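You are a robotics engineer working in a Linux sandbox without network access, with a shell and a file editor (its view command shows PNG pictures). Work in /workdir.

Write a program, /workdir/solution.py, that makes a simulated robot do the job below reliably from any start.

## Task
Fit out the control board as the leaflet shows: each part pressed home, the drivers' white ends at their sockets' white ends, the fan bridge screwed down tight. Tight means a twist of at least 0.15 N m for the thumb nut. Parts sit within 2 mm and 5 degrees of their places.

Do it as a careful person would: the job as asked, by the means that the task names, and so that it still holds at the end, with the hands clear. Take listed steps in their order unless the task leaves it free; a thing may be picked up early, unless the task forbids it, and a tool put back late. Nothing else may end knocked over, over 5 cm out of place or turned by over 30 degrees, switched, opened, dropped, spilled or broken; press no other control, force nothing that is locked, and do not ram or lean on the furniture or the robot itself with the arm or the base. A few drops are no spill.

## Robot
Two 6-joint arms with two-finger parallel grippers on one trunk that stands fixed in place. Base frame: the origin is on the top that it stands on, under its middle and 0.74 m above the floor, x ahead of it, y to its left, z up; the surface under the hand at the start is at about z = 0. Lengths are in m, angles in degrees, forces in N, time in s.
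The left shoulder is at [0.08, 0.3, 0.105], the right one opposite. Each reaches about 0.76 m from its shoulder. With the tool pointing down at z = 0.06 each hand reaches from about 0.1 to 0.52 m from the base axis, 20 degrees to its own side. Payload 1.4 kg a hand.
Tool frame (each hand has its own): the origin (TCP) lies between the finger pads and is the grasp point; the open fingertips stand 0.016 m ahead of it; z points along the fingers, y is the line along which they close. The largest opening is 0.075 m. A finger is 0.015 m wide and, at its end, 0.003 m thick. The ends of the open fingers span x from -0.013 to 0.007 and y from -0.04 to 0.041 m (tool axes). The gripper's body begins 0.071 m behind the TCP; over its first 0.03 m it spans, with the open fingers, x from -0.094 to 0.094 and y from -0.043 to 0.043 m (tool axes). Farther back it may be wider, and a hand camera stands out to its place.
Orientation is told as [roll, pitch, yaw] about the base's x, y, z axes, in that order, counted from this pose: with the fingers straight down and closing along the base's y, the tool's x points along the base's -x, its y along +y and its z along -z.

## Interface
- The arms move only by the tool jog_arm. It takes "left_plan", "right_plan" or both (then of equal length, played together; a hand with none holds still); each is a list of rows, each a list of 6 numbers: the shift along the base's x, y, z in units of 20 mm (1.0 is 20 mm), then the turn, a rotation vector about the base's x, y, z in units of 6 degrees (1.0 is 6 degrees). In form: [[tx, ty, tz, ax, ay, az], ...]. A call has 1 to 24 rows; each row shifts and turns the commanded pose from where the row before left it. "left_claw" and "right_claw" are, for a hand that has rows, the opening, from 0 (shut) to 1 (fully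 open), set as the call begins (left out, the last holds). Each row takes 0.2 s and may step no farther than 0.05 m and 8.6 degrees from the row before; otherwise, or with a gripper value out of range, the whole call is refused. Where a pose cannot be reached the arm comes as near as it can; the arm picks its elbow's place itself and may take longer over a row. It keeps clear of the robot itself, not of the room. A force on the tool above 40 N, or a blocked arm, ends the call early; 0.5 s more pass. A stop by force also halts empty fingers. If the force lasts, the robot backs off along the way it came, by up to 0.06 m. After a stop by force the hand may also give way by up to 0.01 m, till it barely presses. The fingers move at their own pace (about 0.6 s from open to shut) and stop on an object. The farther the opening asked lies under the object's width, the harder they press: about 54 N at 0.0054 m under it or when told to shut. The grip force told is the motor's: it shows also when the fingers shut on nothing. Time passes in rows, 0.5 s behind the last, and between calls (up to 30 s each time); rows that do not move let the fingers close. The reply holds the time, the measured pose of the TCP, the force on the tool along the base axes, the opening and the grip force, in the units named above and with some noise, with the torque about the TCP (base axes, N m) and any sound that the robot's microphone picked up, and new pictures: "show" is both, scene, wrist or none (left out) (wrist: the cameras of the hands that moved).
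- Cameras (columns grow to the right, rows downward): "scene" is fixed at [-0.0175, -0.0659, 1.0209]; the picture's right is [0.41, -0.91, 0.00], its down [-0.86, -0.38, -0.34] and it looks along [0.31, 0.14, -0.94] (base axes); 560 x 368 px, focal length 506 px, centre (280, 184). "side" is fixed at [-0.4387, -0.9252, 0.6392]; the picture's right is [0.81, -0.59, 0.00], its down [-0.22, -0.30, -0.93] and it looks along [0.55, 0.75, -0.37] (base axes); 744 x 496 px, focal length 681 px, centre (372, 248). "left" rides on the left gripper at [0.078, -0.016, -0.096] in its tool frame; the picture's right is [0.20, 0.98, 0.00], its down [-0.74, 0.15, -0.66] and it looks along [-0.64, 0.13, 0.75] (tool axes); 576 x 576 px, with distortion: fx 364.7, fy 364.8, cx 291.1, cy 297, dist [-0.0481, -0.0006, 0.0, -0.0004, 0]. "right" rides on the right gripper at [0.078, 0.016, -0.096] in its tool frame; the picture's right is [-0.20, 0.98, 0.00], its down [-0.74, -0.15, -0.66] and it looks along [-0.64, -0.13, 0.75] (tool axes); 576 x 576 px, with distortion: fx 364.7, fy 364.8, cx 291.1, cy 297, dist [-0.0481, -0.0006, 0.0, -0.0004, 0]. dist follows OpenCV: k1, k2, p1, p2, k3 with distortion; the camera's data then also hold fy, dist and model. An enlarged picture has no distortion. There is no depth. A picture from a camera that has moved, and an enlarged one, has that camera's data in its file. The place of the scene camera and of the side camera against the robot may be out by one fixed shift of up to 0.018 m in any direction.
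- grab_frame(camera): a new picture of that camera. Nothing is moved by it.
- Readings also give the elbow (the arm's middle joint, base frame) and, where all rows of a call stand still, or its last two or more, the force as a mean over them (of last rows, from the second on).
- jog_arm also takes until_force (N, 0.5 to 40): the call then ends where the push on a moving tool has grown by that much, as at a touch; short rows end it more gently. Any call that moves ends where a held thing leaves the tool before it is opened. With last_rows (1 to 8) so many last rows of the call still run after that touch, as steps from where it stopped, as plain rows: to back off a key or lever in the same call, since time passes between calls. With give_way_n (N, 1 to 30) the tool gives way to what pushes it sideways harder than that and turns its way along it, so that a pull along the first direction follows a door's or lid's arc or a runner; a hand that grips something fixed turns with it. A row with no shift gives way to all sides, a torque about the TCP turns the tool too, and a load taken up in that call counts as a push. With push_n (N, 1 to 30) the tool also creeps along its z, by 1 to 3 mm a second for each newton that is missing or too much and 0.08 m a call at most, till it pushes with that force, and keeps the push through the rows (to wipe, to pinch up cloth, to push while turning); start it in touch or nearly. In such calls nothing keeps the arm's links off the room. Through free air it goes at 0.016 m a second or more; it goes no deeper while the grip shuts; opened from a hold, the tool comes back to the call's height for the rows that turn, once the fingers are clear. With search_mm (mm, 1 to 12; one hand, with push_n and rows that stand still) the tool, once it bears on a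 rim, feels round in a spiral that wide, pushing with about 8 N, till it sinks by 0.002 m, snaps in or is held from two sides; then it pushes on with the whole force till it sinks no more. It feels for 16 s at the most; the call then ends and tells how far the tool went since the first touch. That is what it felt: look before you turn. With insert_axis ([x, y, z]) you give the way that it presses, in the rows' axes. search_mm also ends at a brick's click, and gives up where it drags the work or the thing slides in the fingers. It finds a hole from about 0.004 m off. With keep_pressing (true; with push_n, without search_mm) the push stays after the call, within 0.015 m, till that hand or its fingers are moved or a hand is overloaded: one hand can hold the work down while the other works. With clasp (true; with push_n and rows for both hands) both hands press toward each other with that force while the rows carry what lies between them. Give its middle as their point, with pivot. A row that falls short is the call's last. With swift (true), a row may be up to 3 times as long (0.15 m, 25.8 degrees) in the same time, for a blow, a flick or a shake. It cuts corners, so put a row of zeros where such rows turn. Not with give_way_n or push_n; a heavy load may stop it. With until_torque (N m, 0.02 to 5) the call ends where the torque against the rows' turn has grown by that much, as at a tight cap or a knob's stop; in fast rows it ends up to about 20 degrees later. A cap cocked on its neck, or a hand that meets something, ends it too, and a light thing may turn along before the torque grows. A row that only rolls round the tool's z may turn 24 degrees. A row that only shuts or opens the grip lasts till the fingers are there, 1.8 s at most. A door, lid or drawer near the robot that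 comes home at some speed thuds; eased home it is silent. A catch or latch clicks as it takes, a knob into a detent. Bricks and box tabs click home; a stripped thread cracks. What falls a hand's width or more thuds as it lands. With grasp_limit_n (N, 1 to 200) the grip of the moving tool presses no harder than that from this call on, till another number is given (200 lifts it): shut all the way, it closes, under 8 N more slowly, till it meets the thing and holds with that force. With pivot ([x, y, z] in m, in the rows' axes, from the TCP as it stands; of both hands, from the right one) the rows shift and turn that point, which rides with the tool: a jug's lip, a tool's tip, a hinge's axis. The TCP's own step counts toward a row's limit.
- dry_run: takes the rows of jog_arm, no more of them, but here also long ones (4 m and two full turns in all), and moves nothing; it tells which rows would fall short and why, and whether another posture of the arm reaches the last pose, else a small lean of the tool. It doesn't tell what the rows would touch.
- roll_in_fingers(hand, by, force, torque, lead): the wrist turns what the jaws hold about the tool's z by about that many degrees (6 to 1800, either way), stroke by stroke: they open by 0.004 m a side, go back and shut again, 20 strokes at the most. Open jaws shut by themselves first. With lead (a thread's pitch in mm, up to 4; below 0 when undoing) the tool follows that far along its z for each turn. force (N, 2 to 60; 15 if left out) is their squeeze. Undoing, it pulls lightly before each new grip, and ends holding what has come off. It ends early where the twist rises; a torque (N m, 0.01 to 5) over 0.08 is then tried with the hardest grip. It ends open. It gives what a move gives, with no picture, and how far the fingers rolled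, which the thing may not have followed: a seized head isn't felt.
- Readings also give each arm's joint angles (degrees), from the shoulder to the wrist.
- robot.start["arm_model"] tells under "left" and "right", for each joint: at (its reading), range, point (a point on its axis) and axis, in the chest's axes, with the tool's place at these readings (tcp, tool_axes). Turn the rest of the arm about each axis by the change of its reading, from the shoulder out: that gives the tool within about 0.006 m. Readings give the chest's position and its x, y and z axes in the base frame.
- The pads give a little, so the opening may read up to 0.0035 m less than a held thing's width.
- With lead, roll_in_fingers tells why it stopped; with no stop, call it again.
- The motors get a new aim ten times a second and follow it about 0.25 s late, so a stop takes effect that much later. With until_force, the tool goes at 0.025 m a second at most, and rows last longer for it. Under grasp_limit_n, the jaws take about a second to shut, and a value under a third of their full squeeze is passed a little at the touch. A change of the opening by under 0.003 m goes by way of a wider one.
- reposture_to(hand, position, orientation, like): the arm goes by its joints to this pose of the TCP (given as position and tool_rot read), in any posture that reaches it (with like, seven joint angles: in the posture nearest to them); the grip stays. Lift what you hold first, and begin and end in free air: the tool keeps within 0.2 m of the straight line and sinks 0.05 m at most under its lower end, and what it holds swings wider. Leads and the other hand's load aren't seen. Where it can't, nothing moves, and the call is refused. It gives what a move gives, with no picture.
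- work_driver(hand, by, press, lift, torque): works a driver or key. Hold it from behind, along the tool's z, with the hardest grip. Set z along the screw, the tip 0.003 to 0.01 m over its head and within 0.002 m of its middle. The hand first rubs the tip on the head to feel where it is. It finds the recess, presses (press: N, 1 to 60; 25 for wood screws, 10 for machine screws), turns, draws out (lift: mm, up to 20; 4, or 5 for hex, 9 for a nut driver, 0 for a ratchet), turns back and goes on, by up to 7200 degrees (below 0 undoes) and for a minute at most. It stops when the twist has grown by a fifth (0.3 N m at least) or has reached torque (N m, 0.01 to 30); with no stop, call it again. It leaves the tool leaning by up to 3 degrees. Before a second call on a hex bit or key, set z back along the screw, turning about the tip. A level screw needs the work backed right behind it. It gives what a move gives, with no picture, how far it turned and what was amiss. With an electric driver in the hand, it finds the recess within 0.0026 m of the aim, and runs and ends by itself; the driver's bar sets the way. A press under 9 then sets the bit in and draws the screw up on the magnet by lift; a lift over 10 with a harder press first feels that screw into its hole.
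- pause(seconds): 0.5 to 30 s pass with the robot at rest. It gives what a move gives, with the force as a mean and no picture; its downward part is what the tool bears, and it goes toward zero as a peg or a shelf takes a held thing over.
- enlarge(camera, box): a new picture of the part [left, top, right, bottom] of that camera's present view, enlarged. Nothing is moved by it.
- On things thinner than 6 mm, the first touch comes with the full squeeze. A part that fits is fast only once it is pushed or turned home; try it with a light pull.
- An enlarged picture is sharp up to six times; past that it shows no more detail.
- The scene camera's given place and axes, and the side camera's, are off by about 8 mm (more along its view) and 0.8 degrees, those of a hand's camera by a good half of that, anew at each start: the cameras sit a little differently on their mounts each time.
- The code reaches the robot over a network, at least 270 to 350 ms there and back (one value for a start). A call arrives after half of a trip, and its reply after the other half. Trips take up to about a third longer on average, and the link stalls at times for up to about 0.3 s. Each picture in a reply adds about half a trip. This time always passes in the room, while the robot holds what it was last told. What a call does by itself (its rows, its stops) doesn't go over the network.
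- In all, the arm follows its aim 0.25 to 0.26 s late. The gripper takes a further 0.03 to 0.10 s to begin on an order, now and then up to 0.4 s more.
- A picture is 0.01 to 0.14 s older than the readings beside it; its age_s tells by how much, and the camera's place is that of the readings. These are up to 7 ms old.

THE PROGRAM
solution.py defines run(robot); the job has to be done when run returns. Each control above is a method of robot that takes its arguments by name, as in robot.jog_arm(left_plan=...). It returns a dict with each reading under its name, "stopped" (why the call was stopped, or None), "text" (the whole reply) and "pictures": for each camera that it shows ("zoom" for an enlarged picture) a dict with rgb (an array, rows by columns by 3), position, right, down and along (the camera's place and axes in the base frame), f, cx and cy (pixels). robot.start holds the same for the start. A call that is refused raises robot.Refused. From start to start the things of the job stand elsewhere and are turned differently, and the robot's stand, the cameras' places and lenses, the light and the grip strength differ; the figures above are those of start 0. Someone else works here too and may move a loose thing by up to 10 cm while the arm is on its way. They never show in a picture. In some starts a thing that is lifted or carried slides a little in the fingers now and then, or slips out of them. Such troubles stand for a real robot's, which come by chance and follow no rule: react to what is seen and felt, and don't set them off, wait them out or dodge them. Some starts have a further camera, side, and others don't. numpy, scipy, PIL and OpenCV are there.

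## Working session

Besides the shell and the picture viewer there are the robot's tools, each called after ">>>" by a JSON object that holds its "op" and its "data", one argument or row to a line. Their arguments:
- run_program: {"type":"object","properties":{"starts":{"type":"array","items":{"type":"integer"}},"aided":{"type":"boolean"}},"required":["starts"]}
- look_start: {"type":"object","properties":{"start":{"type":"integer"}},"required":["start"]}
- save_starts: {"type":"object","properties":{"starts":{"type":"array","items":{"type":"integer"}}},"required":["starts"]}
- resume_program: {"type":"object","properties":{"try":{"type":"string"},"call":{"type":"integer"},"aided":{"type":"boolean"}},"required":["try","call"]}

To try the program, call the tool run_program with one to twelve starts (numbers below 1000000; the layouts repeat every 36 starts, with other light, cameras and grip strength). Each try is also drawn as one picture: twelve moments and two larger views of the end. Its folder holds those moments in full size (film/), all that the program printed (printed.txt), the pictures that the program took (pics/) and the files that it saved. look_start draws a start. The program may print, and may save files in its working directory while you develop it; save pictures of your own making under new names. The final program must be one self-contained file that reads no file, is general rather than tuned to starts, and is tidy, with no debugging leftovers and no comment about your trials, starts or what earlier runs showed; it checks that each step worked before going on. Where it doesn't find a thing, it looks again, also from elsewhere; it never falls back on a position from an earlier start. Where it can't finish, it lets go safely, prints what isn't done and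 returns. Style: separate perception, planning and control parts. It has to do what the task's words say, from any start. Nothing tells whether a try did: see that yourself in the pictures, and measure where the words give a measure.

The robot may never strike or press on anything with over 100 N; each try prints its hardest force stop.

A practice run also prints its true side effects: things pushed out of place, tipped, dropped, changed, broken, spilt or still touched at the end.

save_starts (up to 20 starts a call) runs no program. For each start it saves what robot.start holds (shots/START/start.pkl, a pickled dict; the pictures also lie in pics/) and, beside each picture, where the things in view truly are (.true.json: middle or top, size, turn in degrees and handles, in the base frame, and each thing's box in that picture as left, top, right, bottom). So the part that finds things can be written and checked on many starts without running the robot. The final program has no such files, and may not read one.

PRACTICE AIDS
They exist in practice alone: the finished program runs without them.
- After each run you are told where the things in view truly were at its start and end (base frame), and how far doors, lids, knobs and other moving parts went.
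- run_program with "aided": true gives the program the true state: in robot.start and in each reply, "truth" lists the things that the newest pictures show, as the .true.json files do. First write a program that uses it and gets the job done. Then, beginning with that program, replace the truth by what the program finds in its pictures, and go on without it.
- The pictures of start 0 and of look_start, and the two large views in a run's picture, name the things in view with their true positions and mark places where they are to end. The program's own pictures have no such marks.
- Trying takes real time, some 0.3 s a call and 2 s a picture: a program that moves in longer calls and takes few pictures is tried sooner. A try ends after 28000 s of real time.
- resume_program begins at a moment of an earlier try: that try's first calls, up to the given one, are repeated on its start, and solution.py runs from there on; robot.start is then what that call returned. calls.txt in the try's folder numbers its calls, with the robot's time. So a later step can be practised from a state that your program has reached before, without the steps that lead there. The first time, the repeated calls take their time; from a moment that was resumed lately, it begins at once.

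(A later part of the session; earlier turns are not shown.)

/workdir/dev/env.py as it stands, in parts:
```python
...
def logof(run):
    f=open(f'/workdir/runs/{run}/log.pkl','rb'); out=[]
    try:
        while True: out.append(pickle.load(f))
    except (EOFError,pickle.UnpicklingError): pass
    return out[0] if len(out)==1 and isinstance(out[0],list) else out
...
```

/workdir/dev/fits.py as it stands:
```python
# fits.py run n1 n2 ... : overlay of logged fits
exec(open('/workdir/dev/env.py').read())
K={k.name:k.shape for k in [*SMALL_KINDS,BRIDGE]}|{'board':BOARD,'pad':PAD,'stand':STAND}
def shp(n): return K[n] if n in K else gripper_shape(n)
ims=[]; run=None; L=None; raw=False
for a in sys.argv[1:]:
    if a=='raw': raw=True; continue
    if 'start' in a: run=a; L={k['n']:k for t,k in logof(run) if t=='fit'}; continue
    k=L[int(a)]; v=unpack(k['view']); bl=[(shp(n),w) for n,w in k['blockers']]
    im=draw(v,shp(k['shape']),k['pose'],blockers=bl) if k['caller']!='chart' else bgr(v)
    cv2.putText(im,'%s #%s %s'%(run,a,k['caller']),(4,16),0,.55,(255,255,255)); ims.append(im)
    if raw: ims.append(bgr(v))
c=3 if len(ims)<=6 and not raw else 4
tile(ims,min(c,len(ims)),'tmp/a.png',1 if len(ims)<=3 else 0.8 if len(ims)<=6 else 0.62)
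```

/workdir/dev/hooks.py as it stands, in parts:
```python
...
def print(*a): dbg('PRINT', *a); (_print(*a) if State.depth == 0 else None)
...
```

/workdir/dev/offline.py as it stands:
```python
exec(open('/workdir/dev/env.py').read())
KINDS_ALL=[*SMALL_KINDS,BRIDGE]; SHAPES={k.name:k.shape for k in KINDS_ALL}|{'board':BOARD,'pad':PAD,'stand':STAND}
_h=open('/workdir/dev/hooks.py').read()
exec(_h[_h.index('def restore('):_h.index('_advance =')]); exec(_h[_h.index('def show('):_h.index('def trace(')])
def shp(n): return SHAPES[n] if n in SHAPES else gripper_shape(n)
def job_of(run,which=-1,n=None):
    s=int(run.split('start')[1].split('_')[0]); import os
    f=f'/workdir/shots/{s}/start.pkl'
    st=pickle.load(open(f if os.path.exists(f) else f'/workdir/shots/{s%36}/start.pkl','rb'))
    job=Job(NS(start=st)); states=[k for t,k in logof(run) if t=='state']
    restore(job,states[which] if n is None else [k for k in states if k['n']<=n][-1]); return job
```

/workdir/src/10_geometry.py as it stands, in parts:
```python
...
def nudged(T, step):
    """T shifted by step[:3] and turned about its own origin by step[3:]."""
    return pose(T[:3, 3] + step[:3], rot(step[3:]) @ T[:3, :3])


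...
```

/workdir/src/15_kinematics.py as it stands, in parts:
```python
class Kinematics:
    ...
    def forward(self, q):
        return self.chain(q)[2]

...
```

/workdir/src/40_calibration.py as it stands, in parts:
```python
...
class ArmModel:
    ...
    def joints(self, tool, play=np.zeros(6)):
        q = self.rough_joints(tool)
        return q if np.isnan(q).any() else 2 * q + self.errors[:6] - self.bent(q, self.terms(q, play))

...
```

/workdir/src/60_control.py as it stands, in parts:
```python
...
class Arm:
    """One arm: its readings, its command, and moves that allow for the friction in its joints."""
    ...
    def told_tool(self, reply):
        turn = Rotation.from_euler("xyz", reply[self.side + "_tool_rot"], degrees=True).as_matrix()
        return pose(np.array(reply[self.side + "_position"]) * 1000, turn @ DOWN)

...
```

```bash
cd /workdir; awk '/> fit 15 A/,0' runs/015_start21/debug.txt | grep -v "board #\|seat #" | cut -c1-200 | head -110
```

```text
  75  184  > fit 15 A fuse blue fuse [304.2  -3.4  25.6]
  75  184   > advance blue fuse@[181.  -8.   7.] up[-0.  1.  0.] [304.2  -3.4  25.6]
  77  190    identify #21 blue fuse@[180.  -8.   4.] up[-0.   1.   0.1] ev 134 lead 49 sup 0.90 low 1.8
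  77  190    plan blue fuse@[180.  -8.   2.] up[-0.   1.   0.1]  -> Move(21.6 R w19+11 lean -3>0 [ 251. -153.] up[0. 1. 0.] org[ 6.2  0.  15. ])  
  77  190    > pick blue fuse@[180.  -8.   2.] up[-0.   1.   0.1] Move(21.6 R w19+11 lean -3>0 [ 251. -153.] up[0. 1. 0.] org[ 6.2  0.  15. ])
  79  199      refit #22 [ 0.   1.7 -0.3  0.7  1.6  0.1] sup 0.85
  83  205      lower 17.38 -> None z 16.4 F[-1.  -2.8  1.4] gap 30.7 
  83  205     reach_round blue fuse@[180.  -8.   2.] up[-0.   1.   0.1] Move(21.6 R w19+11 lean -3>0 [ 251. -153.] up[0. 1. 0.] org[ 6.2  0.  15. ]) -> right err [ 0.7 -0.4 -1.  -0.2  0.1 -0.1] 
  86  209     measure_load #23 [ 1.1 -0.4  0.2 -0.1 -0.2  0.7] sup 0.80
  86  209    pick -> right F[0.3 1.1 0.8] gap 18.0 
  86  209    > set_down right [ 251.  -152.8    2.4]
  88  214     measure_load #24 [-0.  -0.   0.1  0.8 -0.8  0.2] sup 0.72
  93  222     lower 15.23 -> None z 16.2 F[-2.2 -2.1  3.8] gap 18.0 
  95  226   advance -> False  
  95  226   > advance blue fuse@[ 249. -152.    3.] up[ 0.  1. -0.] [304.2  -3.4  25.6]
  97  228    identify #25 blue fuse@[ 250. -151.    2.] up[-0.  -1.   0.1] ev 155 lead 60 sup 0.76 low -0.3
  97  228    plan blue fuse@[ 250. -151.    3.] up[-0.  -1.   0.1]  -> Move(7.0 R w19+11 lean 34>-50 final up[0. 0. 1.] org[-3.3  0.  16. ])  
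  97  228    > pick blue fuse@[ 250. -151.    3.] up[-0.  -1.   0.1] Move(7.0 R w19+11 lean 34>-50 final up[0. 0. 1.] org[-3.3  0.  16. ])
  99  235      refit #26 [-0.1 -1.5  2.1 -0.8 -0.7 -0.4] sup 0.87
 105  244      lower 15.93 -> None z 16.1 F[-0.2 -1.1  1. ] gap 30.0 
 105  244     reach_round blue fuse@[ 250. -151.    3.] up[-0.  -1.   0.1] Move(7.0 R w19+11 lean 34>-50 final up[0. 0. 1.] org[-3.3  0.  16. ]) -> right err [-0.1 -0.2 -1.  -0.1  0.3  0.2] 
 108  248     measure_load #27 [-0.2  0.   0.5  0.2  2.  -0.5] sup 0.78
 108  248    pick -> right F[1.7 1.9 0.7] gap 18.0 
 108  248    > insert right [304.2  -3.4  25.6]
 111  256      measure_load #28 [-0.2 -0.1  0.3 -0.1  0.  -0.1] sup 0.87
 117  265      measure_load #30 [-0.3 -0.1  0.4  0.   0.4  0.1] sup 0.91
 120  269      measure_load #32 [-0.2 -0.   0.3  0.1  0.3  0. ] sup 0.90
 120  269     line_up right [304.2  -3.4  25.6] -> None part-seat [ 0.4  0.7  9.5  0.4 -0.2 -0.4] F[0.6 0.  0.3] gap 18.0 
 123  274     lower 36.40 -> None part-seat [ 0.1  0.1  5.6 -0.2  0.1 -0.3] F[-1.9 -2.9  3.1] gap 18.0 
 124  276     push 10 [304.32  -3.34  31.17] -> False part-seat [-0.3  0.5  3.5 -0.4  0.2  0. ] F[-1.9  0.5 10.6] gap 18.0 
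 125  278     push 16 [303.96  -2.95  29.13] -> False part-seat [-1.   0.7  2.5 -0.8 -0.   0.6] F[-3.2 -0.6 17.7] gap 18.0 
 126  279    insert -> False  
 129  283    check_seat right blue fuse@[304.  -3.  33.] up[-0. -0.  1.] [304.2  -3.4  25.6] -> [ 0.24  0.93  4.53 -0.95  0.37  0.6 ]  
 131  287    check_seat right blue fuse@[304.  -2.  33.] up[ 0. -0.  1.] [304.2  -3.4  25.6] -> [ 0.16  0.69  4.02 -0.99  1.18 -0.22]  
 131  287    > press right blue fuse@[304.  -3.  33.] up[ 0. -0.  1.] [303.4  -3.4  54. ]
 136  296     lower 56.52 -> None z 58.1 F[-3.4 -3.9  1.1] gap 10.8 
 137  297     push 10 [304.11  -2.69  42.09] -> False z 57.4 F[-2.2 -1.3  8. ] gap 11.0 
 138  299     push 16 [304.83  -3.68  41.43] -> False z 55.2 F[ 1.3  1.6 13.8] gap 11.0 
 139  300       [jog_arm] heard: snap
 139  300     push 22 [305.48  -4.94  39.19] -> True z 51.4 F[ 0.  -1.4 18. ] gap 11.0 
 141  304    press -> True  
 142  304    check_seat right blue fuse@[304.  -3.  33.] up[ 0. -0.  1.] [304.2  -3.4  25.6] -> [-0.33 -0.05  0.41  0.16  0.83  0.17]  
 142  304   advance -> True  
 142  304  fit -> True  
 142  304  > fit 10 A fuse red fuse [305.1 -36.4  25.6]
 142  304   > advance red fuse@[294. 128.  10.] up[-0.  0. -1.] [305.1 -36.4  25.6]
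 145  312    identify #40 red fuse@[293. 129.  10.] up[ 0. -0. -1.] ev 120 lead 44 sup 0.71 low 0.2
 145  312    plan red fuse@[293. 129.  10.] up[ 0. -0. -1.]  -> None  (cpu 8)
 145  312    > make_room (blue driver@[118.   1.  12.] up[ 0. -0.  1.] relay@[ 240. -331.   17.] up[-0.  0.  1.] plug@[ 240. -220.   12.] up[ 0. -0.  1.]) red fuse@[293. 129.  10.] up[ 0. -0. -1.] [30
 147  324     inspect #41 [-1.2  0.   1.1  0.1 -0.4  0.1] sup 0.85
 147  324     plan fan bridge@[390. 200.   8.] up[-0.  0.  1.]  -> None  
 149  327     identify #42 gold driver@[262. 176.  16.] up[-0. -0.  1.] ev 426 lead 236 sup 0.91 low 4.9
 149  327     plan gold driver@[262. 176.  17.] up[-0. -0.  1.]  -> Move(8.2 L w15+11 lean 5>5 [160.  90.] up[ 0. -0.  1.] org[-2.6  0.  16. ])  
 149  327     > pick gold driver@[262. 176.  17.] up[-0. -0.  1.] Move(8.2 L w15+11 lean 5>5 [160.  90.] up[ 0. -0.  1.] org[-2.6  0.  16. ])
 151  335       refit #43 [-0.6 -0.6 -0.5  0.3  0.1 -0.1] sup 0.76
 154  341       lower 27.16 -> None z 27.5 F[-2.2  1.1  0.2] gap 26.2 
 154  341      reach_round gold driver@[262. 176.  17.] up[-0. -0.  1.] Move(8.2 L w15+11 lean 5>5 [160.  90.] up[ 0. -0.  1.] org[-2.6  0.  16. ]) -> left err [ 0.8 -1.2  0.4 -0.5 -0.6  0.2] 
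 157  344      measure_load #44 [-1.1 -1.6 -0.3  0.  -0.5  0.3] sup 0.84
 157  344     pick -> left F[ 1.1 -0.4  0.5] gap 14.2 
 157  344     > set_down left [160.  90.   6.]
 159  350      measure_load #45 [-0.1  0.   0.3  0.1  0.6 -0.1] sup 0.77
 164  358      lower 21.18 -> None z 21.5 F[-1.1  2.9  3. ] gap 14.2 
 166  362   advance -> False  
 166  362   > advance red fuse@[293. 129.  10.] up[ 0. -0. -1.] [305.1 -36.4  25.6]
 168  364    identify #46 red fuse@[293. 128.   9.] up[ 0. -0. -1.] ev 123 lead 54 sup 0.69 low -0.4
 168  364    plan red fuse@[293. 128.  10.] up[ 0. -0. -1.]  -> None  (cpu 8)
 168  364    > make_room (blue driver@[118.   1.  12.] up[ 0. -0.  1.] relay@[ 240. -331.   17.] up[-0.  0.  1.] plug@[ 240. -220.   12.] up[ 0. -0.  1.]) red fuse@[293. 128.  10.] up[ 0. -0. -1.] [30
 170  376     inspect #47 [-0.5 -0.2  0.5  0.1 -0.  -0.1] sup 0.83
 170  376     plan fan bridge@[389. 199.   8.] up[-0.  0.  1.]  -> None  
 170  376    SETBACK in make_room (blue driver@[118.   1.  12.] up[ 0. -0.  1.] relay@[ 240. -331.   17.] up[-0.  0.  1.] plug@[ 240. -220.   12.] up[ 0. -0.  1.]) red fuse@[293. 128.  10.] up[ 0. -0.
 170  376   PRINT 10 A fuse: there is no way to take the red fuse; trying again
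 170  376   > recover 
 171  378   > advance red fuse@[293. 128.  10.] up[ 0. -0. -1.] [305.1 -36.4  25.6]
 173  380    identify #48 red fuse@[293. 128.   9.] up[-0.  0. -1.] ev 122 lead 53 sup 0.68 low -0.6
 173  380    plan red fuse@[293. 128.  10.] up[-0.  0. -1.]  -> None  (cpu 8)
 173  380    > make_room (blue driver@[118.   1.  12.] up[ 0. -0.  1.] relay@[ 240. -331.   17.] up[-0.  0.  1.] plug@[ 240. -220.   12.] up[ 0. -0.  1.]) red fuse@[293. 128.  10.] up[-0.  0. -1.] [30
 175  392     inspect #49 [-0.3 -0.3 -0.  -0.2  0.  -0.1] sup 0.82
 175  392     plan fan bridge@[389. 199.   7.] up[-0.  0.  1.]  -> None  
 175  392    SETBACK in make_room (blue driver@[118.   1.  12.] up[ 0. -0.  1.] relay@[ 240. -331.   17.] up[-0.  0.  1.] plug@[ 240. -220.   12.] up[ 0. -0.  1.]) red fuse@[293. 128.  10.] up[-0.  0.
 175  392   PRINT 10 A fuse: there is no way to take the red fuse; trying again
 175  392   > recover 
 176  394   > advance red fuse@[293. 128.  10.] up[-0.  0. -1.] [305.1 -36.4  25.6]
 178  396    identify #50 red fuse@[293. 128.   9.] up[-0.  0. -1.] ev 123 lead 51 sup 0.71 low -0.5
 178  396    plan red fuse@[293. 128.  10.] up[-0.  0. -1.]  -> None  (cpu 7)
 178  396    > make_room (blue driver@[118.   1.  12.] up[ 0. -0.  1.] relay@[ 240. -331.   17.] up[-0.  0.  1.] plug@[ 240. -220.   12.] up[ 0. -0.  1.]) red fuse@[293. 128.  10.] up[-0.  0. -1.] [30
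 180  407     inspect #51 [ 0.2 -0.6  0.5 -0.1  0.   0.1] sup 0.82
 180  407     plan fan bridge@[389. 199.   7.] up[0. 0. 1.]  -> None  
 180  407    SETBACK in make_room (blue driver@[118.   1.  12.] up[ 0. -0.  1.] relay@[ 240. -331.   17.] up[-0.  0.  1.] plug@[ 240. -220.   12.] up[ 0. -0.  1.]) red fuse@[293. 128.  10.] up[-0.  0.
 180  407   PRINT 10 A fuse: there is no way to take the red fuse; trying again
 180  407   > recover 
 181  410   > advance red fuse@[293. 128.  10.] up[-0.  0. -1.] [305.1 -36.4  25.6]
 183  412    identify #52 red fuse@[293. 127.   9.] up[-0.  0. -1.] ev 127 lead 61 sup 0.82 low -0.3
 183  412    plan red fuse@[293. 127.  10.] up[-0.  0. -1.]  -> None  (cpu 8)
 183  412    > make_room (blue driver@[118.   1.  12.] up[ 0. -0.  1.] relay@[ 240. -331.   17.] up[-0.  0.  1.] plug@[ 240. -220.   12.] up[ 0. -0.  1.]) red fuse@[293. 127.  10.] up[-0.  0. -1.] [30
 185  424     inspect #53 [-0.9  0.8  0.7  0.1  0.4 -0. ] sup 0.82
 185  424     plan fan bridge@[388. 199.   7.] up[-0.  0.  1.]  -> None  
 185  424    SETBACK in make_room (blue driver@[118.   1.  12.] up[ 0. -0.  1.] relay@[ 240. -331.   17.] up[-0.  0.  1.] plug@[ 240. -220.   12.] up[ 0. -0.  1.]) red fuse@[293. 127.  10.] up[-0.  0.
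 185  424   PRINT 10 A fuse: there is no way to take the red fuse; trying again
 185  424   > recover 
 186  426   > advance red fuse@[293. 127.  10.] up[-0.  0. -1.] [305.1 -36.4  25.6]
 188  428    identify #54 red fuse@[292. 127.  10.] up[ 0. -0. -1.] ev 130 lead 68 sup 0.81 low 0.7
 188  428    plan red fuse@[292. 127.  10.] up[ 0. -0. -1.]  -> None  (cpu 8)
 188  428    > make_room (blue driver@[118.   1.  12.] up[ 0. -0.  1.] relay@[ 240. -331.   17.] up[-0.  0.  1.] plug@[ 240. -220.   12.] up[ 0. -0.  1.]) red fuse@[292. 127.  10.] up[ 0. -0. -1.] [30
 190  440     inspect #55 [ 0.5 -0.2  1.  -0.  -0.  -0.1] sup 0.82
 190  440     plan fan bridge@[389. 199.   7.] up[-0.  0.  1.]  -> None  
 190  440    SETBACK in make_room (blue driver@[118.   1.  12.] up[ 0. -0.  1.] relay@[ 240. -331.   17.] up[-0.  0.  1.] plug@[ 240. -220.   12.] up[ 0. -0.  1.]) red fuse@[292. 127.  10.] up[ 0. -0.
 190  440   PRINT 10 A fuse: there is no way to take the red fuse; trying again
 190  440   > recover 
 191  442   > advance red fuse@[292. 127.  10.] up[ 0. -0. -1.] [305.1 -36.4  25.6]
 193  445    identify #56 red fuse@[292. 128.   9.] up[ 0. -0. -1.] ev 106 lead 49 sup 0.74 low -0.8
```

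```bash
cd /workdir; awk '/> fit 15 A/,0' runs/015_start3/debug.txt | grep -v "board #\|seat #\|measure_load" | cut -c1-200 | head -90;  grep "stroke left\|stroke right\|SETBACK" runs/015_start1/debug.txt | cut -c1-60 | awk '{printf "%s ", ($3=="stroke")?$7:"\n"$0"\n"}' | head -30 | cut -c1-300
```

```text
  79  184  > fit 15 A fuse blue fuse [313.2 -11.1  25.6]
  79  184   > advance blue fuse@[224. -28.   2.] up[-0. -1.  0.] [313.2 -11.1  25.6]
  81  192    identify #24 blue fuse@[226. -29.   4.] up[-0. -1.  0.] ev 128 lead 47 sup 0.87 low 1.5
  81  192    plan blue fuse@[226. -29.   2.] up[-0. -1.  0.]  -> Move(21.6 L w19+11 lean -3>0 [127. 106.] up[0. 1. 0.] org[ 6.2  0.  15. ])  
  81  192    > pick blue fuse@[226. -29.   2.] up[-0. -1.  0.] Move(21.6 L w19+11 lean -3>0 [127. 106.] up[0. 1. 0.] org[ 6.2  0.  15. ])
  84  207      refit #25 [-2.5  0.4 -0.8 -1.4  1.2 -0. ] sup 0.75
  92  220      lower 17.58 -> None z 18.6 F[-1.9  2.4  3.2] gap 30.6 
  92  220     reach_round blue fuse@[226. -29.   2.] up[-0. -1.  0.] Move(21.6 L w19+11 lean -3>0 [127. 106.] up[0. 1. 0.] org[ 6.2  0.  15. ]) -> left err [ 0.4 -0.7  1.  -0.3 -0.5 -0.1] 
  95  223    pick -> left F[ 0.4  1.5 -0.2] gap 18.2 
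  95  223    > set_down left [127.4 106.5   2.4]
 102  236     lower 17.88 -> None z 19.9 F[-0.3  2.   8. ] gap 18.2 
 104  239   advance -> False  
 104  239   > advance blue fuse@[129. 106.   3.] up[ 0.  1. -0.] [313.2 -11.1  25.6]
 106  242    identify #28 blue fuse@[131. 106.   3.] up[-0.  -1.   0.1] ev 147 lead 65 sup 0.85 low 0.6
 106  242    plan blue fuse@[131. 106.   2.] up[-0.  -1.   0.1]  -> Move(7.0 L w19+11 lean 36>-50 final up[0. 0. 1.] org[-3.3  0.  16. ])  
 106  242    > pick blue fuse@[131. 106.   2.] up[-0.  -1.   0.1] Move(7.0 L w19+11 lean 36>-50 final up[0. 0. 1.] org[-3.3  0.  16. ])
 108  248      refit #29 [-2.4  0.4  1.5  0.1  1.  -0.4] sup 0.89
 112  255      lower 15.66 -> None z 19.0 F[-1.6  0.7  4. ] gap 30.2 
 112  255     reach_round blue fuse@[131. 106.   2.] up[-0.  -1.   0.1] Move(7.0 L w19+11 lean 36>-50 final up[0. 0. 1.] org[-3.3  0.  16. ]) -> left err [ 0.  -0.4  2.1 -0.7 -0.6  0.2] 
 115  258    pick -> left F[-1.8  1.9  0.1] gap 18.0 
 115  258    > insert left [313.2 -11.1  25.6]
 123  273     line_up left [313.2 -11.1  25.6] -> None part-seat [-0.  -0.5  8.6 -0.8 -0.   0.1] F[-0.8 -3.4  0.7] gap 18.0 
 126  278     lower 36.93 -> None part-seat [-0.2 -0.4  5.4 -0.5  0.1  0.1] F[-1.6  2.6  3.5] gap 18.0 
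 127  280     push 10 [312.99 -11.42  31.04] -> False part-seat [-1.8 -1.8  3.3 -0.8  0.4 -0.2] F[-0.6 -1.7 12.1] gap 18.0 
 128  281     push 16 [311.46 -12.86  28.95] -> False part-seat [-2.9 -2.6  1.9 -0.8  0.5 -0.6] F[-1.   1.5 17.5] gap 18.0 
 129  282    insert -> False  
 132  286    check_seat left blue fuse@[313. -12.  34.] up[-0. -0.  1.] [313.2 -11.1  25.6] -> [-0.24 -0.55  5.57 -0.12  0.66  1.6 ]  
 134  290    check_seat left blue fuse@[313. -12.  34.] up[ 0. -0.  1.] [313.2 -11.1  25.6] -> [-0.18 -0.55  5.61 -0.15  0.32  0.08]  
 134  290    > press left blue fuse@[313. -12.  34.] up[ 0. -0.  1.] [312.4 -11.1  54. ]
 139  300     lower 58.11 -> None z 61.6 F[-0.7  1.8  4. ] gap 11.2 
 140  301     push 10 [313.05 -11.05  45.63] -> False z 60.4 F[-1.8  0.1  7.1] gap 11.2 
 141  303     push 16 [313.52 -10.36  44.4 ] -> False z 57.7 F[-1.1  1.5 13. ] gap 11.2 
 142  304       [jog_arm] heard: snap
 142  304     push 22 [313.22  -9.69  41.75] -> True z 53.4 F[-2.   1.1 18. ] gap 11.2 
 144  308    press -> True  
 145  308    check_seat left blue fuse@[313. -12.  34.] up[ 0. -0.  1.] [313.2 -11.1  25.6] -> [-0.27  0.04  0.3   0.21  0.65  0.2 ]  
 145  308   advance -> True  
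 145  308  fit -> True  
 145  308  > fit 10 A fuse red fuse [313.5 -44.1  25.6]
 145  308   > advance red fuse@[ 401. -233.    9.] up[ 0.  -1.  -0.2] [313.5 -44.1  25.6]
 148  317    identify #43 red fuse@[ 399. -234.    5.] up[ 0.  -1.  -0.2] ev 147 lead 60 sup 0.81 low 1.0
 148  317    plan red fuse@[ 399. -234.    4.] up[ 0.  -1.  -0.2]  -> Move(22.2 R w19+11 lean 6>-5 [127. 106.] up[0. 1. 0.] org[ 6.2  0.  13. ])  
 148  317    > pick red fuse@[ 399. -234.    4.] up[ 0.  -1.  -0.2] Move(22.2 R w19+11 lean 6>-5 [127. 106.] up[0. 1. 0.] org[ 6.2  0.  13. ])
 150  325      refit #44 [-0.2  1.2  0.7  0.8 -0.1  0.8] sup 0.78
 156  334      lower 15.83 -> None z 17.7 F[-0.8  0.2  3.5] gap 29.5 
 156  334     reach_round red fuse@[ 399. -234.    4.] up[ 0.  -1.  -0.2] Move(22.2 R w19+11 lean 6>-5 [127. 106.] up[0. 1. 0.] org[ 6.2  0.  13. ]) -> right err [ 0.7  0.3  0.7  0.1  0.4 -0. ] 
 159  338    pick -> right F[-2.7 -0.6 -0.6] gap 18.0 
 159  338    > set_down right [127.4 106.5   2.4]
 166  352     lower 13.32 -> None z 14.9 F[ 0.7 -0.7  3.3] gap 18.0 
 168  356   advance -> False  
 168  356   > advance red fuse@[130. 104.   2.] up[0. 1. 0.] [313.5 -44.1  25.6]
 171  365    identify #47 red fuse@[127. 104.   3.] up[0.  1.  0.1] ev 157 lead 69 sup 0.86 low 0.6
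 171  365    plan red fuse@[127. 104.   2.] up[0.  1.  0.1]  -> Move(7.8 R w19+11 lean 31>-55 final up[0. 0. 1.] org[-0.9  0.  17.1])  
 171  365    > pick red fuse@[127. 104.   2.] up[0.  1.  0.1] Move(7.8 R w19+11 lean 31>-55 final up[0. 0. 1.] org[-0.9  0.  17.1])
 174  378      refit #48 [ 2.7  0.7  0.9 -0.   0.7 -0.1] sup 0.92
 179  386      lower 15.87 -> None z 15.3 F[-1.  -1.1  0.6] gap 30.1 
 179  386     reach_round red fuse@[127. 104.   2.] up[0.  1.  0.1] Move(7.8 R w19+11 lean 31>-55 final up[0. 0. 1.] org[-0.9  0.  17.1]) -> right err [ 0.2 -0.8 -1.8 -0.2  0.   0.1] 
 182  390    pick -> right F[ 2.2  2.8 -0.6] gap 18.2 
 182  390    > insert right [313.5 -44.1  25.6]
 200  418     line_up right [313.5 -44.1  25.6] -> None part-seat [ 0.9  1.   9.8  1.2  0.5 -0.2] F[ 0.6  1.9 -0.1] gap 18.2 
 203  423     lower 39.78 -> None part-seat [ 0.5 -0.2  5.   0.5  0.8 -0.4] F[-3.6 -4.5  3.9] gap 18.2 
 204  425     push 10 [314.04 -44.27  30.64] -> False part-seat [-0.4  1.   2.8  0.7  1.1  0. ] F[-2.2 -1.  10.7] gap 18.2 
 205  426       [jog_arm] heard: snap
 205  426     push 16 [313.14 -43.02  28.37] -> True part-seat [-0.9  0.6 -1.7  0.7  1.1  0.4] F[-3.7 -1.6 14.9] gap 18.2 
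 206  428    insert -> True  
 209  431    check_seat right red fuse@[314. -45.  28.] up[0. 0. 1.] [313.5 -44.1  25.6] -> [ 0.07  0.25  0.78  0.33  0.8  -2.93]  
 209  431   advance -> True  
 209  431  fit -> True  
 209  431  > recover 
 212  440  PRINT Not done: driver X, driver Y, driver Z, driver FEED, 15 A fuse, 10 A fuse, relay, BED plug, HEAD plug, fan bridge, left nut, right nut
 212  440  END wall 507 cpu 69

 169  378     SETBACK in line_up left [381.3 -12.3  46.6] : 
 
 240  501     SETBACK in line_up left [381.3 -12.3  46.6] : 
 -0.09 -0.09 -0.10 -0.10 -0.07 -0.09 -0.10 -0.06 -0.10 -0.09 -0.00 0.02 -0.04 -0.01 0.01 0.01 0.07 0.06 -0.08 0.03 0.00 0.02 
 533 1243    SETBACK in screw_down thumb nut@[380.  63.  67.
 -0.07 -0.10 -0.08 -0.04 -0.09 -0.02 -0.07 -0.07 -0.02 0.09 0.03 -0.06 -0.01 -0.11 -0.09 
 675 1641     SETBACK in check_seat left thumb nut@[380.  64
 -0.09 
 697 1692      SETBACK in jog ([32.42 29.07 83.49 68.3  92.8
 
 706 1710     SETBACK in check_seat left thumb nut@[380.  63
 
 711 1717     SETBACK in check_seat left thumb nut@[379.  62
 -0.03 -0.04 0.01 0.01 -0.02 -0.01 0.04 0.02 0.09 0.05 0.06 0.02 0.02 0.03 0.05 0.09 0.08 0.05 0.08 0.07 0.02 0.00 0.03 0.06 0.06 0.05 0.02 0.09 0.08 0.05 0.08 0.05 0.04 
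 956 2347      SETBACK in jog ([32.35 29.84 82.4  69.75 93.2
 
 964 2362     SETBACK in check_seat left thumb nut@[379.  63
 -0.03 -0.03 0.01 0.01 0.01 0.02 0.02 0.04 0.03 0.05 -0.04 -0.01 -0.03 0.02 0.01 -0.02 0.04 0.01 0.02 -0.05 -0.01 -0.02 0.00 -0.00 0.01 -0.01 -0.04 -0.01 -0.02 0.02 -0.01 -0.01 -0.00 0.01 -0.05 -0.04 0.03 -0.02 -0.04 -0.05 -0.03 -0.01 -0.06 -0.06 -0.04 
1301 3179    SETBACK in screw_down thumb nut@[380.  63.  63.
 -0.02 -0.04 0.02 0.03 0.05 0.03 0.07 0.07 -0.10 0.04 
1411 3446      SETBACK in jog ([ 40.09  25.01  87.05  61.78 
 -0.07 0.01 0.01 0.00 -0.02 0.04 0.01 0.01 -0.00 -0.01 0.01 0.00 0.03 0.03 -0.00 -0.00 0.01 -0.06 0.02 0.00 -0.02 -0.04 -0.01 0.05 -0.01 0.03 0.03 -0.00 -0.04 -0.04 0.00 0.00 0.01 0.02 -0.02 -0.03 -0.01 -0.04 0.03 -0.01 0.01 0.04 0.04 0.00 0.06 0.01 0.03 0.03 -0.00 -0.02 -0.01 -0.01 
1798 4362    SETBACK in screw_down thumb nut@[381.  64.  62.
 0.03 0.04 0.00 0.02 -0.05 -0.07 -0.01 -0.08 -0.03 -0.09 
1896 4591      SETBACK in jog ([ 39.12  29.95  79.12  70.32 
 -0.03 0.03 -0.01 0.01 -0.06 -0.04 0.02 -0.04 -0.05 -0.04 -0.10 0.01 -0.08 -0.05 -0.03 -0.06 -0.07 -0.01 -0.01 -0.00 -0.02 -0.02 0.01 -0.03 0.02 -0.01 -0.06 0.00 0.02 0.02 -0.06 -0.02 -0.00 0.05 0.05 0.04 -0.03 -0.02 -0.01 0.01 0.00 0.06 0.03 0.00 0.01 -0.01 0.01 -0.00 -0.01 -0.03 0.03 -0.01 -0.01 -
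2376 5661    SETBACK in screw_down thumb nut@[380.  63.  63.
 -0.09 -0.09 -0.08 -0.03 -0.08 -0.05 -0.07 -0.10 -0.03 -0.01 -0.00 0.03 0.07 0.05 0.01 0.01 0.00 -0.00 0.05 0.02 0.02 0.01 -0.02 
2642 6357    SETBACK in screw_down thumb nut@[383. -88.  67.
```

```bash
cd /workdir; grep -h "SETBACK" runs/015_start1/debug.txt runs/015_start2/debug.txt | sed 's/.* : //' | sort | uniq -c; awk '/> fit fan bridge/,/> fit left nut/' runs/015_start1/debug.txt | cut -c1-170 | head -100
```

```text
      7 the board can't be made out
      2 the fan bridge could not be lined up
      1 the left arm stopped early: out of reach
      1 the left arm stopped early: stopped in row 1 (left hand): the held thing left the tool; the commanded pose is now the measured one
      1 the left arm stopped early: stopped in row 11 (left hand): the held thing left the tool; the commanded pose is now the measured one
      3 the left arm stopped early: stopped in row 17 (left hand): the held thing left the tool; the commanded pose is now the measured one
      1 the left arm stopped early: stopped in row 2 (left hand): the held thing left the tool; the commanded pose is now the measured one
      2 the left arm stopped early: stopped in row 23 (left hand): the held thing left the tool; the commanded pose is now the measured one
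      1 the left arm stopped early: stopped in row 24 (left hand): the held thing left the tool; the commanded pose is now the measured one
      1 the right arm stopped early: out of reach
      1 the right arm stopped early: stopped in row 10 (right hand): the held thing left the tool; the commanded pose is now the measured one
      1 the right arm stopped early: stopped in row 19 (right hand): the held thing left the tool; the commanded pose is now the measured one
      1 the right arm stopped early: stopped in row 23 (right hand): the held thing left the tool; the commanded pose is now the measured one
      1 the right arm stopped early: stopped in row 7 (right hand): the held thing left the tool; the commanded pose is now the measured one
     12 the thumb nut did not get tight
 114  282  > fit fan bridge fan bridge [381.3 -12.3  46.6]
 114  282   > advance fan bridge@[418. 226.   7.] up[-0. -0.  1.] [381.3 -12.3  46.6]
 117  289    inspect #42 [-0.3  2.5  0.3 -0.  -0.   0.5] sup 0.90
 117  289    plan fan bridge@[418. 228.   7.] up[-0. -0.  1.]  -> Move(3.8 L w44+11 lean -5>-5 final up[0. 0. 1.] org[ 0.3  0.  17. ])  
 117  289    > pick fan bridge@[418. 228.   7.] up[-0. -0.  1.] Move(3.8 L w44+11 lean -5>-5 final up[0. 0. 1.] org[ 0.3  0.  17. ])
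 119  294      refit #43 [ 0.5 -1.3  0.3  0.2 -0.2 -0.2] sup 0.87
 123  301      lower 16.00 -> None z 14.6 F[-3.   0.6 -0.3] gap 55.0 
 123  301     reach_round fan bridge@[418. 228.   7.] up[-0. -0.  1.] Move(3.8 L w44+11 lean -5>-5 final up[0. 0. 1.] org[ 0.3  0.  17. ]) -> left err [-1.7  0.4 -2.6  0.
 126  305     measure_load #44 [ 0.   1.3  0.3 -0.3  0.1 -0.1] sup 0.84
 126  305    pick -> left F[ 0.1  0.7 -1.6] gap 42.9 
 126  305    > insert left [381.3 -12.3  46.6]
 129  316      measure_load #45 [ 0.1  0.   0.  -0.4 -0.   0. ] sup 0.86
 129  316      board #46 [ 1.3  0.3 -0.2] sup 0.83
 136  328      measure_load #47 [ 0.   0.   0.  -0.1  0.  -0. ] sup 0.86
 136  328      board #48 [-0.7 -0.8  0.3] sup 0.83
 142  336      measure_load #49 [ 0.   0.  -0.  -0.1  0.  -0. ] sup 0.86
 142  336      board #50 [-0.2 -0.1 -0.2] sup 0.83
 148  345      measure_load #51 [ 0.  0.  0. -0. -0. -0.] sup 0.87
 148  345      board #52 [ 0.2 -0.1 -0.2] sup 0.81
 154  354      measure_load #53 [-0.  0.  0. -0.  0. -0.] sup 0.86
 154  354      board #54 [ 0.1 -0.3  0.6] sup 0.80
 160  364      measure_load #55 [ 0.  0. -0.  0.  0. -0.] sup 0.86
 160  364      board #56 [ 0.1  0.7 -0.4] sup 0.82
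 166  373      measure_load #57 [ 0.  -0.  -0.   0.1  0.  -0. ] sup 0.87
 166  373      board #58 [-0.3 -0.1 -0. ] sup 0.81
 169  378     SETBACK in line_up left [381.3 -12.3  46.6] : the fan bridge could not be lined up
 169  378   PRINT fan bridge: the fan bridge could not be lined up; trying again
 169  378   > recover 
 171  383    > set_down left
 174  392     measure_load #59 [-0.1  0.  -0.1  0.2  0.  -0.1] sup 0.84
 180  402     lower 13.69 -> None z 14.7 F[-1.8  0.4  2.7] gap 42.9 
 182  406   > advance fan bridge@[416. 227.   7.] up[ 0. -0.  1.] [381.3 -12.3  46.6]
 184  408    inspect #60 [-0.1 -0.5 -0.3  0.1 -0.2 -0. ] sup 0.93
 184  408    plan fan bridge@[416. 226.   8.] up[ 0. -0.  1.]  -> Move(4.2 L w44+11 lean -15>-15 final up[0. 0. 1.] org[ 2.8 -0.  16.9])  
 184  408    > pick fan bridge@[416. 226.   8.] up[ 0. -0.  1.] Move(4.2 L w44+11 lean -15>-15 final up[0. 0. 1.] org[ 2.8 -0.  16.9])
 187  416      refit #61 [ 0.6 -0.9 -0.2 -0.4 -0.1 -0.1] sup 0.88
 193  427      lower 16.26 -> None z 15.7 F[-1.  -1.1  0.4] gap 54.7 
 193  427     reach_round fan bridge@[416. 226.   8.] up[ 0. -0.  1.] Move(4.2 L w44+11 lean -15>-15 final up[0. 0. 1.] org[ 2.8 -0.  16.9]) -> left err [-0.6  0.3 -1.7 -
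 196  431     measure_load #62 [ 0.7 -0.7 -0.  -0.  -0.  -0. ] sup 0.84
 196  431    pick -> left F[ 1.4 -0.4  0.2] gap 42.9 
 196  431    > insert left [381.3 -12.3  46.6]
 198  436      measure_load #63 [ 0.  -0.1 -0.   0.1  0.  -0. ] sup 0.84
 198  436      board #64 [ 1.5  0.2 -0. ] sup 0.81
 205  447      measure_load #65 [ 0. -0. -0.  0.  0. -0.] sup 0.86
 205  447      board #66 [-0.9 -0.2  0.2] sup 0.82
 211  456      measure_load #67 [-0. -0. -0.  0. -0. -0.] sup 0.86
 211  456      board #68 [-0.  -0.3 -0.4] sup 0.82
 217  465      measure_load #69 [ 0. -0. -0.  0.  0. -0.] sup 0.86
 217  465      board #70 [-0.2 -0.1  0.3] sup 0.83
 223  474      measure_load #71 [-0. -0. -0.  0.  0. -0.] sup 0.85
 223  474      board #72 [-0.4 -0.5 -0.1] sup 0.83
 229  483      measure_load #73 [-0.  0.  0.  0. -0. -0.] sup 0.85
 229  483      board #74 [ 0.5  0.3 -0. ] sup 0.82
 235  492      measure_load #75 [ 0. -0. -0.  0.  0. -0.] sup 0.86
 235  492      board #76 [-0.2  0.2 -0.1] sup 0.83
 240  501     SETBACK in line_up left [381.3 -12.3  46.6] : the fan bridge could not be lined up
 240  501   PRINT fan bridge: the fan bridge could not be lined up; trying again
 240  501   > recover 
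 242  505    > set_down left
 244  508     measure_load #77 [-0.  0.  0. -0. -0. -0.] sup 0.84
 250  518     lower 14.54 -> None z 15.3 F[-5.9  0.   1.2] gap 42.9 
 252  522   > advance fan bridge@[416. 227.   8.] up[0. 0. 1.] [381.3 -12.3  46.6]
 254  524    inspect #78 [ 0.1 -0.8 -0.2  0.3 -0.2 -0.1] sup 0.88
 254  524    plan fan bridge@[416. 226.   7.] up[0. 0. 1.]  -> Move(10.8 L w44+11 lean -5>-5 final up[0. 0. 1.] org[ 0.3  0.  17. ])  
 254  524    > pick fan bridge@[416. 226.   7.] up[0. 0. 1.] Move(10.8 L w44+11 lean -5>-5 final up[0. 0. 1.] org[ 0.3  0.  17. ])
 257  532      refit #79 [-0.8  0.5  0.2  0.1  0.1  0. ] sup 0.86
 260  538      lower 15.95 -> None z 15.5 F[-4.1  1.1 -0.1] gap 55.0 
 260  538     reach_round fan bridge@[416. 226.   7.] up[0. 0. 1.] Move(10.8 L w44+11 lean -5>-5 final up[0. 0. 1.] org[ 0.3  0.  17. ]) -> left err [-0.8  0.6 -1.6  0.1 
 263  542     measure_load #80 [-1.   0.6  0.3 -0.   0.1 -0.1] sup 0.82
 263  542    pick -> left F[-3.2  0.7 -1.1] gap 42.9 
 263  542    > insert left [381.3 -12.3  46.6]
 266  553      measure_load #81 [ 0.1  0.   0.  -0.3 -0.  -0. ] sup 0.86
 266  553      board #82 [ 1.3  0.5 -0. ] sup 0.84
 273  564      measure_load #83 [ 0.   0.   0.  -0.1 -0.  -0. ] sup 0.87
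 273  564      board #84 [-0.1 -0.7 -0.1] sup 0.82
 279  574      measure_load #85 [ 0. -0. -0. -0. -0. -0.] sup 0.87
 279  574      board #86 [-0.7  0.3 -0.1] sup 0.83
 279  574     line_up left [381.3 -12.3  46.6] -> None part-seat [ 0.5 -0.6 14.4 -0.5 -0.5  0.1] F[ 2.3 -2.9  0.2] gap 42.9 
 281  577     lower 70.02 -> None part-seat [ 0.1 -0.3  7.2  0.1  0.1  0.1] F[-1.5  2.3 -0.5] gap 42.9 
 282  577     measure_load #87 [-0.   0.  -0.  -0.1  0.   0. ] sup 0.86
 282  577     board #88 [ 0.2 -0.3 -0.3] sup 0.83
 284  582     push 4 [380.39 -11.32  47.03] -> False part-seat [-1.2  0.9  0.   0.1  0.1 -0. ] F[-0.6  0.5  3.6] gap 42.9 
 285  583    insert -> False  
 288  587     board #89 [-0.5 -0.4  0.1] sup 0.84
 288  587     seat #90 sup 0.88
 288  587    check_seat left fan bridge@[380. -12.  54.] up[-0. -0.  1.] [381.3 -12.3  46.6] -> [-0.98  0.68  0.33 -0.25 -0.31 -0.02]  
 288  587   advance -> True  
 288  587  fit -> True  
 288  587  > fit left nut thumb nut [380.1  63.7  50.6]
```

```bash
cd /workdir; cat > dev/cmds.py <<'E'
# cmds.py run side first last : commanded and reached joints
exec(open('/workdir/dev/offline.py').read())
run,side,a,b=sys.argv[1],sys.argv[2],int(sys.argv[3]),int(sys.argv[4])
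log=logof(run); job=job_of(run,n=a); arm=job.trunk.arms[side=='right']; n0=[k['n'] for t,k in log if t=='state' and k['n']<=a][-1]
K=arm.kinematics; cmd=K.forward(arm.aim); q=arm.q; print('lead',arm.lead)
for t,k in log:
    if t!='call' or not n0<k['n']<=b: continue
    rows=k['args'].get(side+'_plan')
    if not rows: 
        if k['n']>=a: print(k['n'],k['name'])
        continue
    cs=[]
    for r in rows: cmd=nudged(cmd,np.array(r)*Arm.ROW); cs.append(K.joints(cmd))
    q2=K.joints(arm.told_tool(k['reply']))
    if k['n']>=a: print(k['n'],len(rows),'want',cs[-1]-q,'lead',cs[-2]-cs[-1],'got',q2-q,'q',np.round(q2))
    q=q2
E
python3 dev/cmds.py 015_start1 left 129 160
```

```text
lead {-1: array([-0.42, -0.74, -0.62, -0.42, -0.5 , -0.42]), 1: array([0.42, 0.74, 0.62, 0.42, 0.5 , 0.42])}
129 enlarge
130 8 want [-0.17 -0.73  4.21 -3.9   0.1   0.12] lead [-0.42 -0.74  0.62 -0.42  0.5   0.42] got [-0.42 -0.14  4.18 -3.62  0.01  0.16] q [ 48.  47.  49.  80.  88. -45.]
131 4 want [ 0.   -0.37 -0.01 -0.33 -0.13  0.  ] lead [ 0.   -0.74 -0.   -0.42 -0.5   0.  ] got [-0.13 -0.19  0.2  -0.51 -0.21  0.  ] q [ 48.  46.  49.  79.  87. -45.]
132 4 want [ 0.   -0.32 -0.01  0.04 -0.28 -0.14] lead [ 0.   -0.78 -0.   -0.   -0.48 -0.42] got [-0.03  0.01 -0.06  0.34 -0.44 -0.14] q [ 48.  47.  49.  80.  87. -45.]
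133 4 want [ 0.   -0.39 -0.01 -0.13  0.04 -0.18] lead [ 0.   -0.83 -0.   -0.38  0.   -0.42] got [-0.02 -0.35  0.28 -0.33 -0.04 -0.39] q [ 48.  46.  49.  79.  87. -45.]
134 4 want [ 0.   -0.08 -0.01 -0.08  0.04  0.24] lead [-0.   -0.    0.   -0.35  0.    0.38] got [ 0.03 -0.08  0.13 -0.06  0.    0.03] q [ 48.  46.  49.  79.  87. -45.]
135 4 want [ 0.   -0.08 -0.01 -0.15  0.04  0.25] lead [-0.   -0.    0.   -0.37  0.    0.41] got [ 0.02  0.04  0.39 -0.45  0.03  0.32] q [ 48.  46.  50.  79.  87. -45.]
136 enlarge
137 4 want [ 0.01 -0.51  0.02  0.15 -0.27 -0.17] lead [ 0.   -0.82 -0.   -0.   -0.46 -0.38] got [ 0.02 -0.51  0.24  0.14 -0.31 -0.26] q [ 48.  46.  50.  79.  87. -45.]
138 4 want [ 0.   -0.06 -0.01 -0.15  0.04  0.06] lead [-0.    0.   -0.   -0.32  0.   -0.  ] got [-0.01 -0.05 -0.04 -0.19 -0.    0.01] q [ 48.  46.  50.  79.  87. -45.]
139 4 want [ 0.   -0.06 -0.01 -0.05  0.04  0.06] lead [-0.    0.   -0.   -0.33  0.   -0.  ] got [ 0.    0.01 -0.07  0.05  0.    0.  ] q [ 48.  46.  50.  79.  87. -45.]
140 4 want [ 0.   -0.06 -0.01 -0.07  0.04  0.06] lead [-0.    0.   -0.   -0.37  0.   -0.  ] got [-0.02  0.03  0.77 -0.37 -0.   -0.05] q [ 48.  46.  50.  78.  87. -45.]
141 4 want [ 0.   -0.45 -0.01 -0.26  0.04  0.18] lead [ 0.   -0.81  0.   -0.32  0.    0.37] got [-0.01 -0.33  0.18 -0.28  0.02  0.22] q [ 48.  45.  51.  78.  87. -45.]
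142 enlarge
143 4 want [ 0.01  0.01 -0.18  0.06 -0.03 -0.05] lead [ 0.    0.   -0.   -0.34  0.   -0.36] got [ 0.07  0.07 -0.12 -0.08 -0.02 -0.22] q [ 48.  45.  51.  78.  87. -45.]
144 4 want [ 0.   -0.07 -0.01  0.1   0.04  0.03] lead [ 0.    0.   -0.    0.    0.   -0.33] got [ 0.01  0.08 -0.09  0.15  0.    0.  ] q [ 48.  45.  50.  78.  87. -45.]
145 4 want [ 0.   -0.3  -0.01  0.1   0.04  0.06] lead [ 0.   -0.82 -0.    0.    0.    0.  ] got [-0.02 -0.16 -0.01  0.45  0.01  0.05] q [ 48.  45.  50.  79.  87. -45.]
146 4 want [ 0.   -0.09 -0.01 -0.4   0.04  0.06] lead [-0.    0.   -0.   -0.33  0.   -0.  ] got [-0.01  0.17 -0.23 -0.22 -0.    0.01] q [ 48.  45.  50.  78.  87. -45.]
147 4 want [ 0.   -0.09 -0.01 -0.16  0.04  0.06] lead [-0.    0.   -0.   -0.38  0.   -0.  ] got [-0.1  -0.03  0.59 -0.63 -0.08 -0.09] q [ 48.  45.  51.  78.  87. -45.]
148 enlarge
149 4 want [ 0.01 -0.38 -0.09  0.21  0.05  0.13] lead [ 0.   -0.83 -0.   -0.33  0.    0.  ] got [ 0.02 -0.26  0.39 -0.06  0.07  0.02] q [ 48.  45.  51.  78.  87. -45.]
150 4 want [ 0.   -0.39 -0.01 -0.16  0.04  0.22] lead [ 0.   -0.84  0.   -0.3   0.    0.34] got [ 0.05 -0.52  0.62 -0.69  0.04  0.39] q [ 48.  45.  52.  77.  87. -45.]
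151 4 want [ 0.   -0.05 -0.01  0.12  0.04 -0.34] lead [ 0.    0.   -0.    0.    0.   -0.29] got [-0.02  0.05 -0.06  0.02 -0.03 -0.22] q [ 48.  45.  52.  77.  87. -45.]
152 4 want [ 0.   -0.26 -0.01  0.12  0.04 -0.02] lead [ 0.   -0.79  0.   -0.    0.    0.  ] got [-0.02 -0.05  0.67 -0.34  0.01  0.05] q [ 48.  45.  52.  77.  87. -45.]
153 4 want [ 0.   -0.56 -0.01 -0.14  0.04 -0.02] lead [ 0.   -0.82 -0.   -0.3   0.    0.  ] got [ 0.   -0.32  0.34 -0.44 -0.01 -0.06] q [ 48.  44.  53.  76.  87. -45.]
154 enlarge
155 8 want [ 0.42  1.8  -4.38  3.53  1.01  0.21] lead [ 0.42  0.86 -0.62  0.3   0.46  0.32] got [ 0.43  2.   -4.54  3.52  0.74  0.23] q [ 48.  46.  48.  80.  87. -45.]
156 4 want [ 0.   -0.11 -0.01  0.12 -0.21 -0.19] lead [ 0.    0.   -0.   -0.   -0.46 -0.32] got [-0.2   0.02 -0.22  0.28 -0.51 -0.19] q [ 48.  46.  48.  80.  87. -45.]
157 4 want [ 0.   -0.11 -0.01  0.12  0.09 -0.29] lead [ 0.    0.   -0.    0.    0.   -0.31] got [ 0.02  0.08 -0.38  0.32  0.11 -0.28] q [ 48.  46.  48.  80.  87. -45.]
158 4 want [ 0.    0.28 -0.01 -0.05  0.09  0.18] lead [-0.    0.86  0.   -0.3  -0.    0.31] got [-0.01  0.29  0.09  0.03  0.02  0.16] q [ 48.  47.  48.  80.  87. -45.]
159 4 want [ 0.   -0.09 -0.01 -0.11  0.09 -0.01] lead [-0.    0.   -0.   -0.34  0.   -0.  ] got [-0.03 -0.12  0.48 -0.71 -0.07  0.  ] q [ 48.  47.  48.  80.  87. -45.]
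160 enlarge
```

```bash
cd /workdir; grep -B3 "SETBACK in check_seat" runs/015_start1/debug.txt runs/015_start2/debug.txt | grep "board #" | cut -c1-120; python3 dev/fits.py 015_start1 $(grep -B1 "SETBACK in check_seat" runs/015_start1/debug.txt | grep -o "#[0-9]*" | tr -d '#' | head -4)
```

```text
runs/015_start1/debug.txt- 675 1641      board #179 [-0.7 -0.1 -0.3] sup 0.00
runs/015_start1/debug.txt- 675 1641      board #180 [-0.6 -0.4 -0.5] sup 0.00
runs/015_start1/debug.txt- 706 1710      board #187 [-0.8 -0.2 -0.4] sup 0.00
runs/015_start1/debug.txt- 706 1710      board #188 [-0.6 -0.4 -0.5] sup 0.00
runs/015_start1/debug.txt- 711 1717      board #190 [ 0.  0. -0.] sup 0.00
runs/015_start1/debug.txt- 711 1717      board #191 [ 0.  0. -0.] sup 0.00
runs/015_start1/debug.txt- 964 2362      board #262 [ 0.  0. -0.] sup 0.00
runs/015_start1/debug.txt- 964 2362      board #263 [ 0.  0. -0.] sup 0.00
runs/015_start2/debug.txt- 413 1062      board #110 [ 0. -0. -0.] sup 0.00
runs/015_start2/debug.txt- 413 1062      board #111 [ 0. -0. -0.] sup 0.00
```

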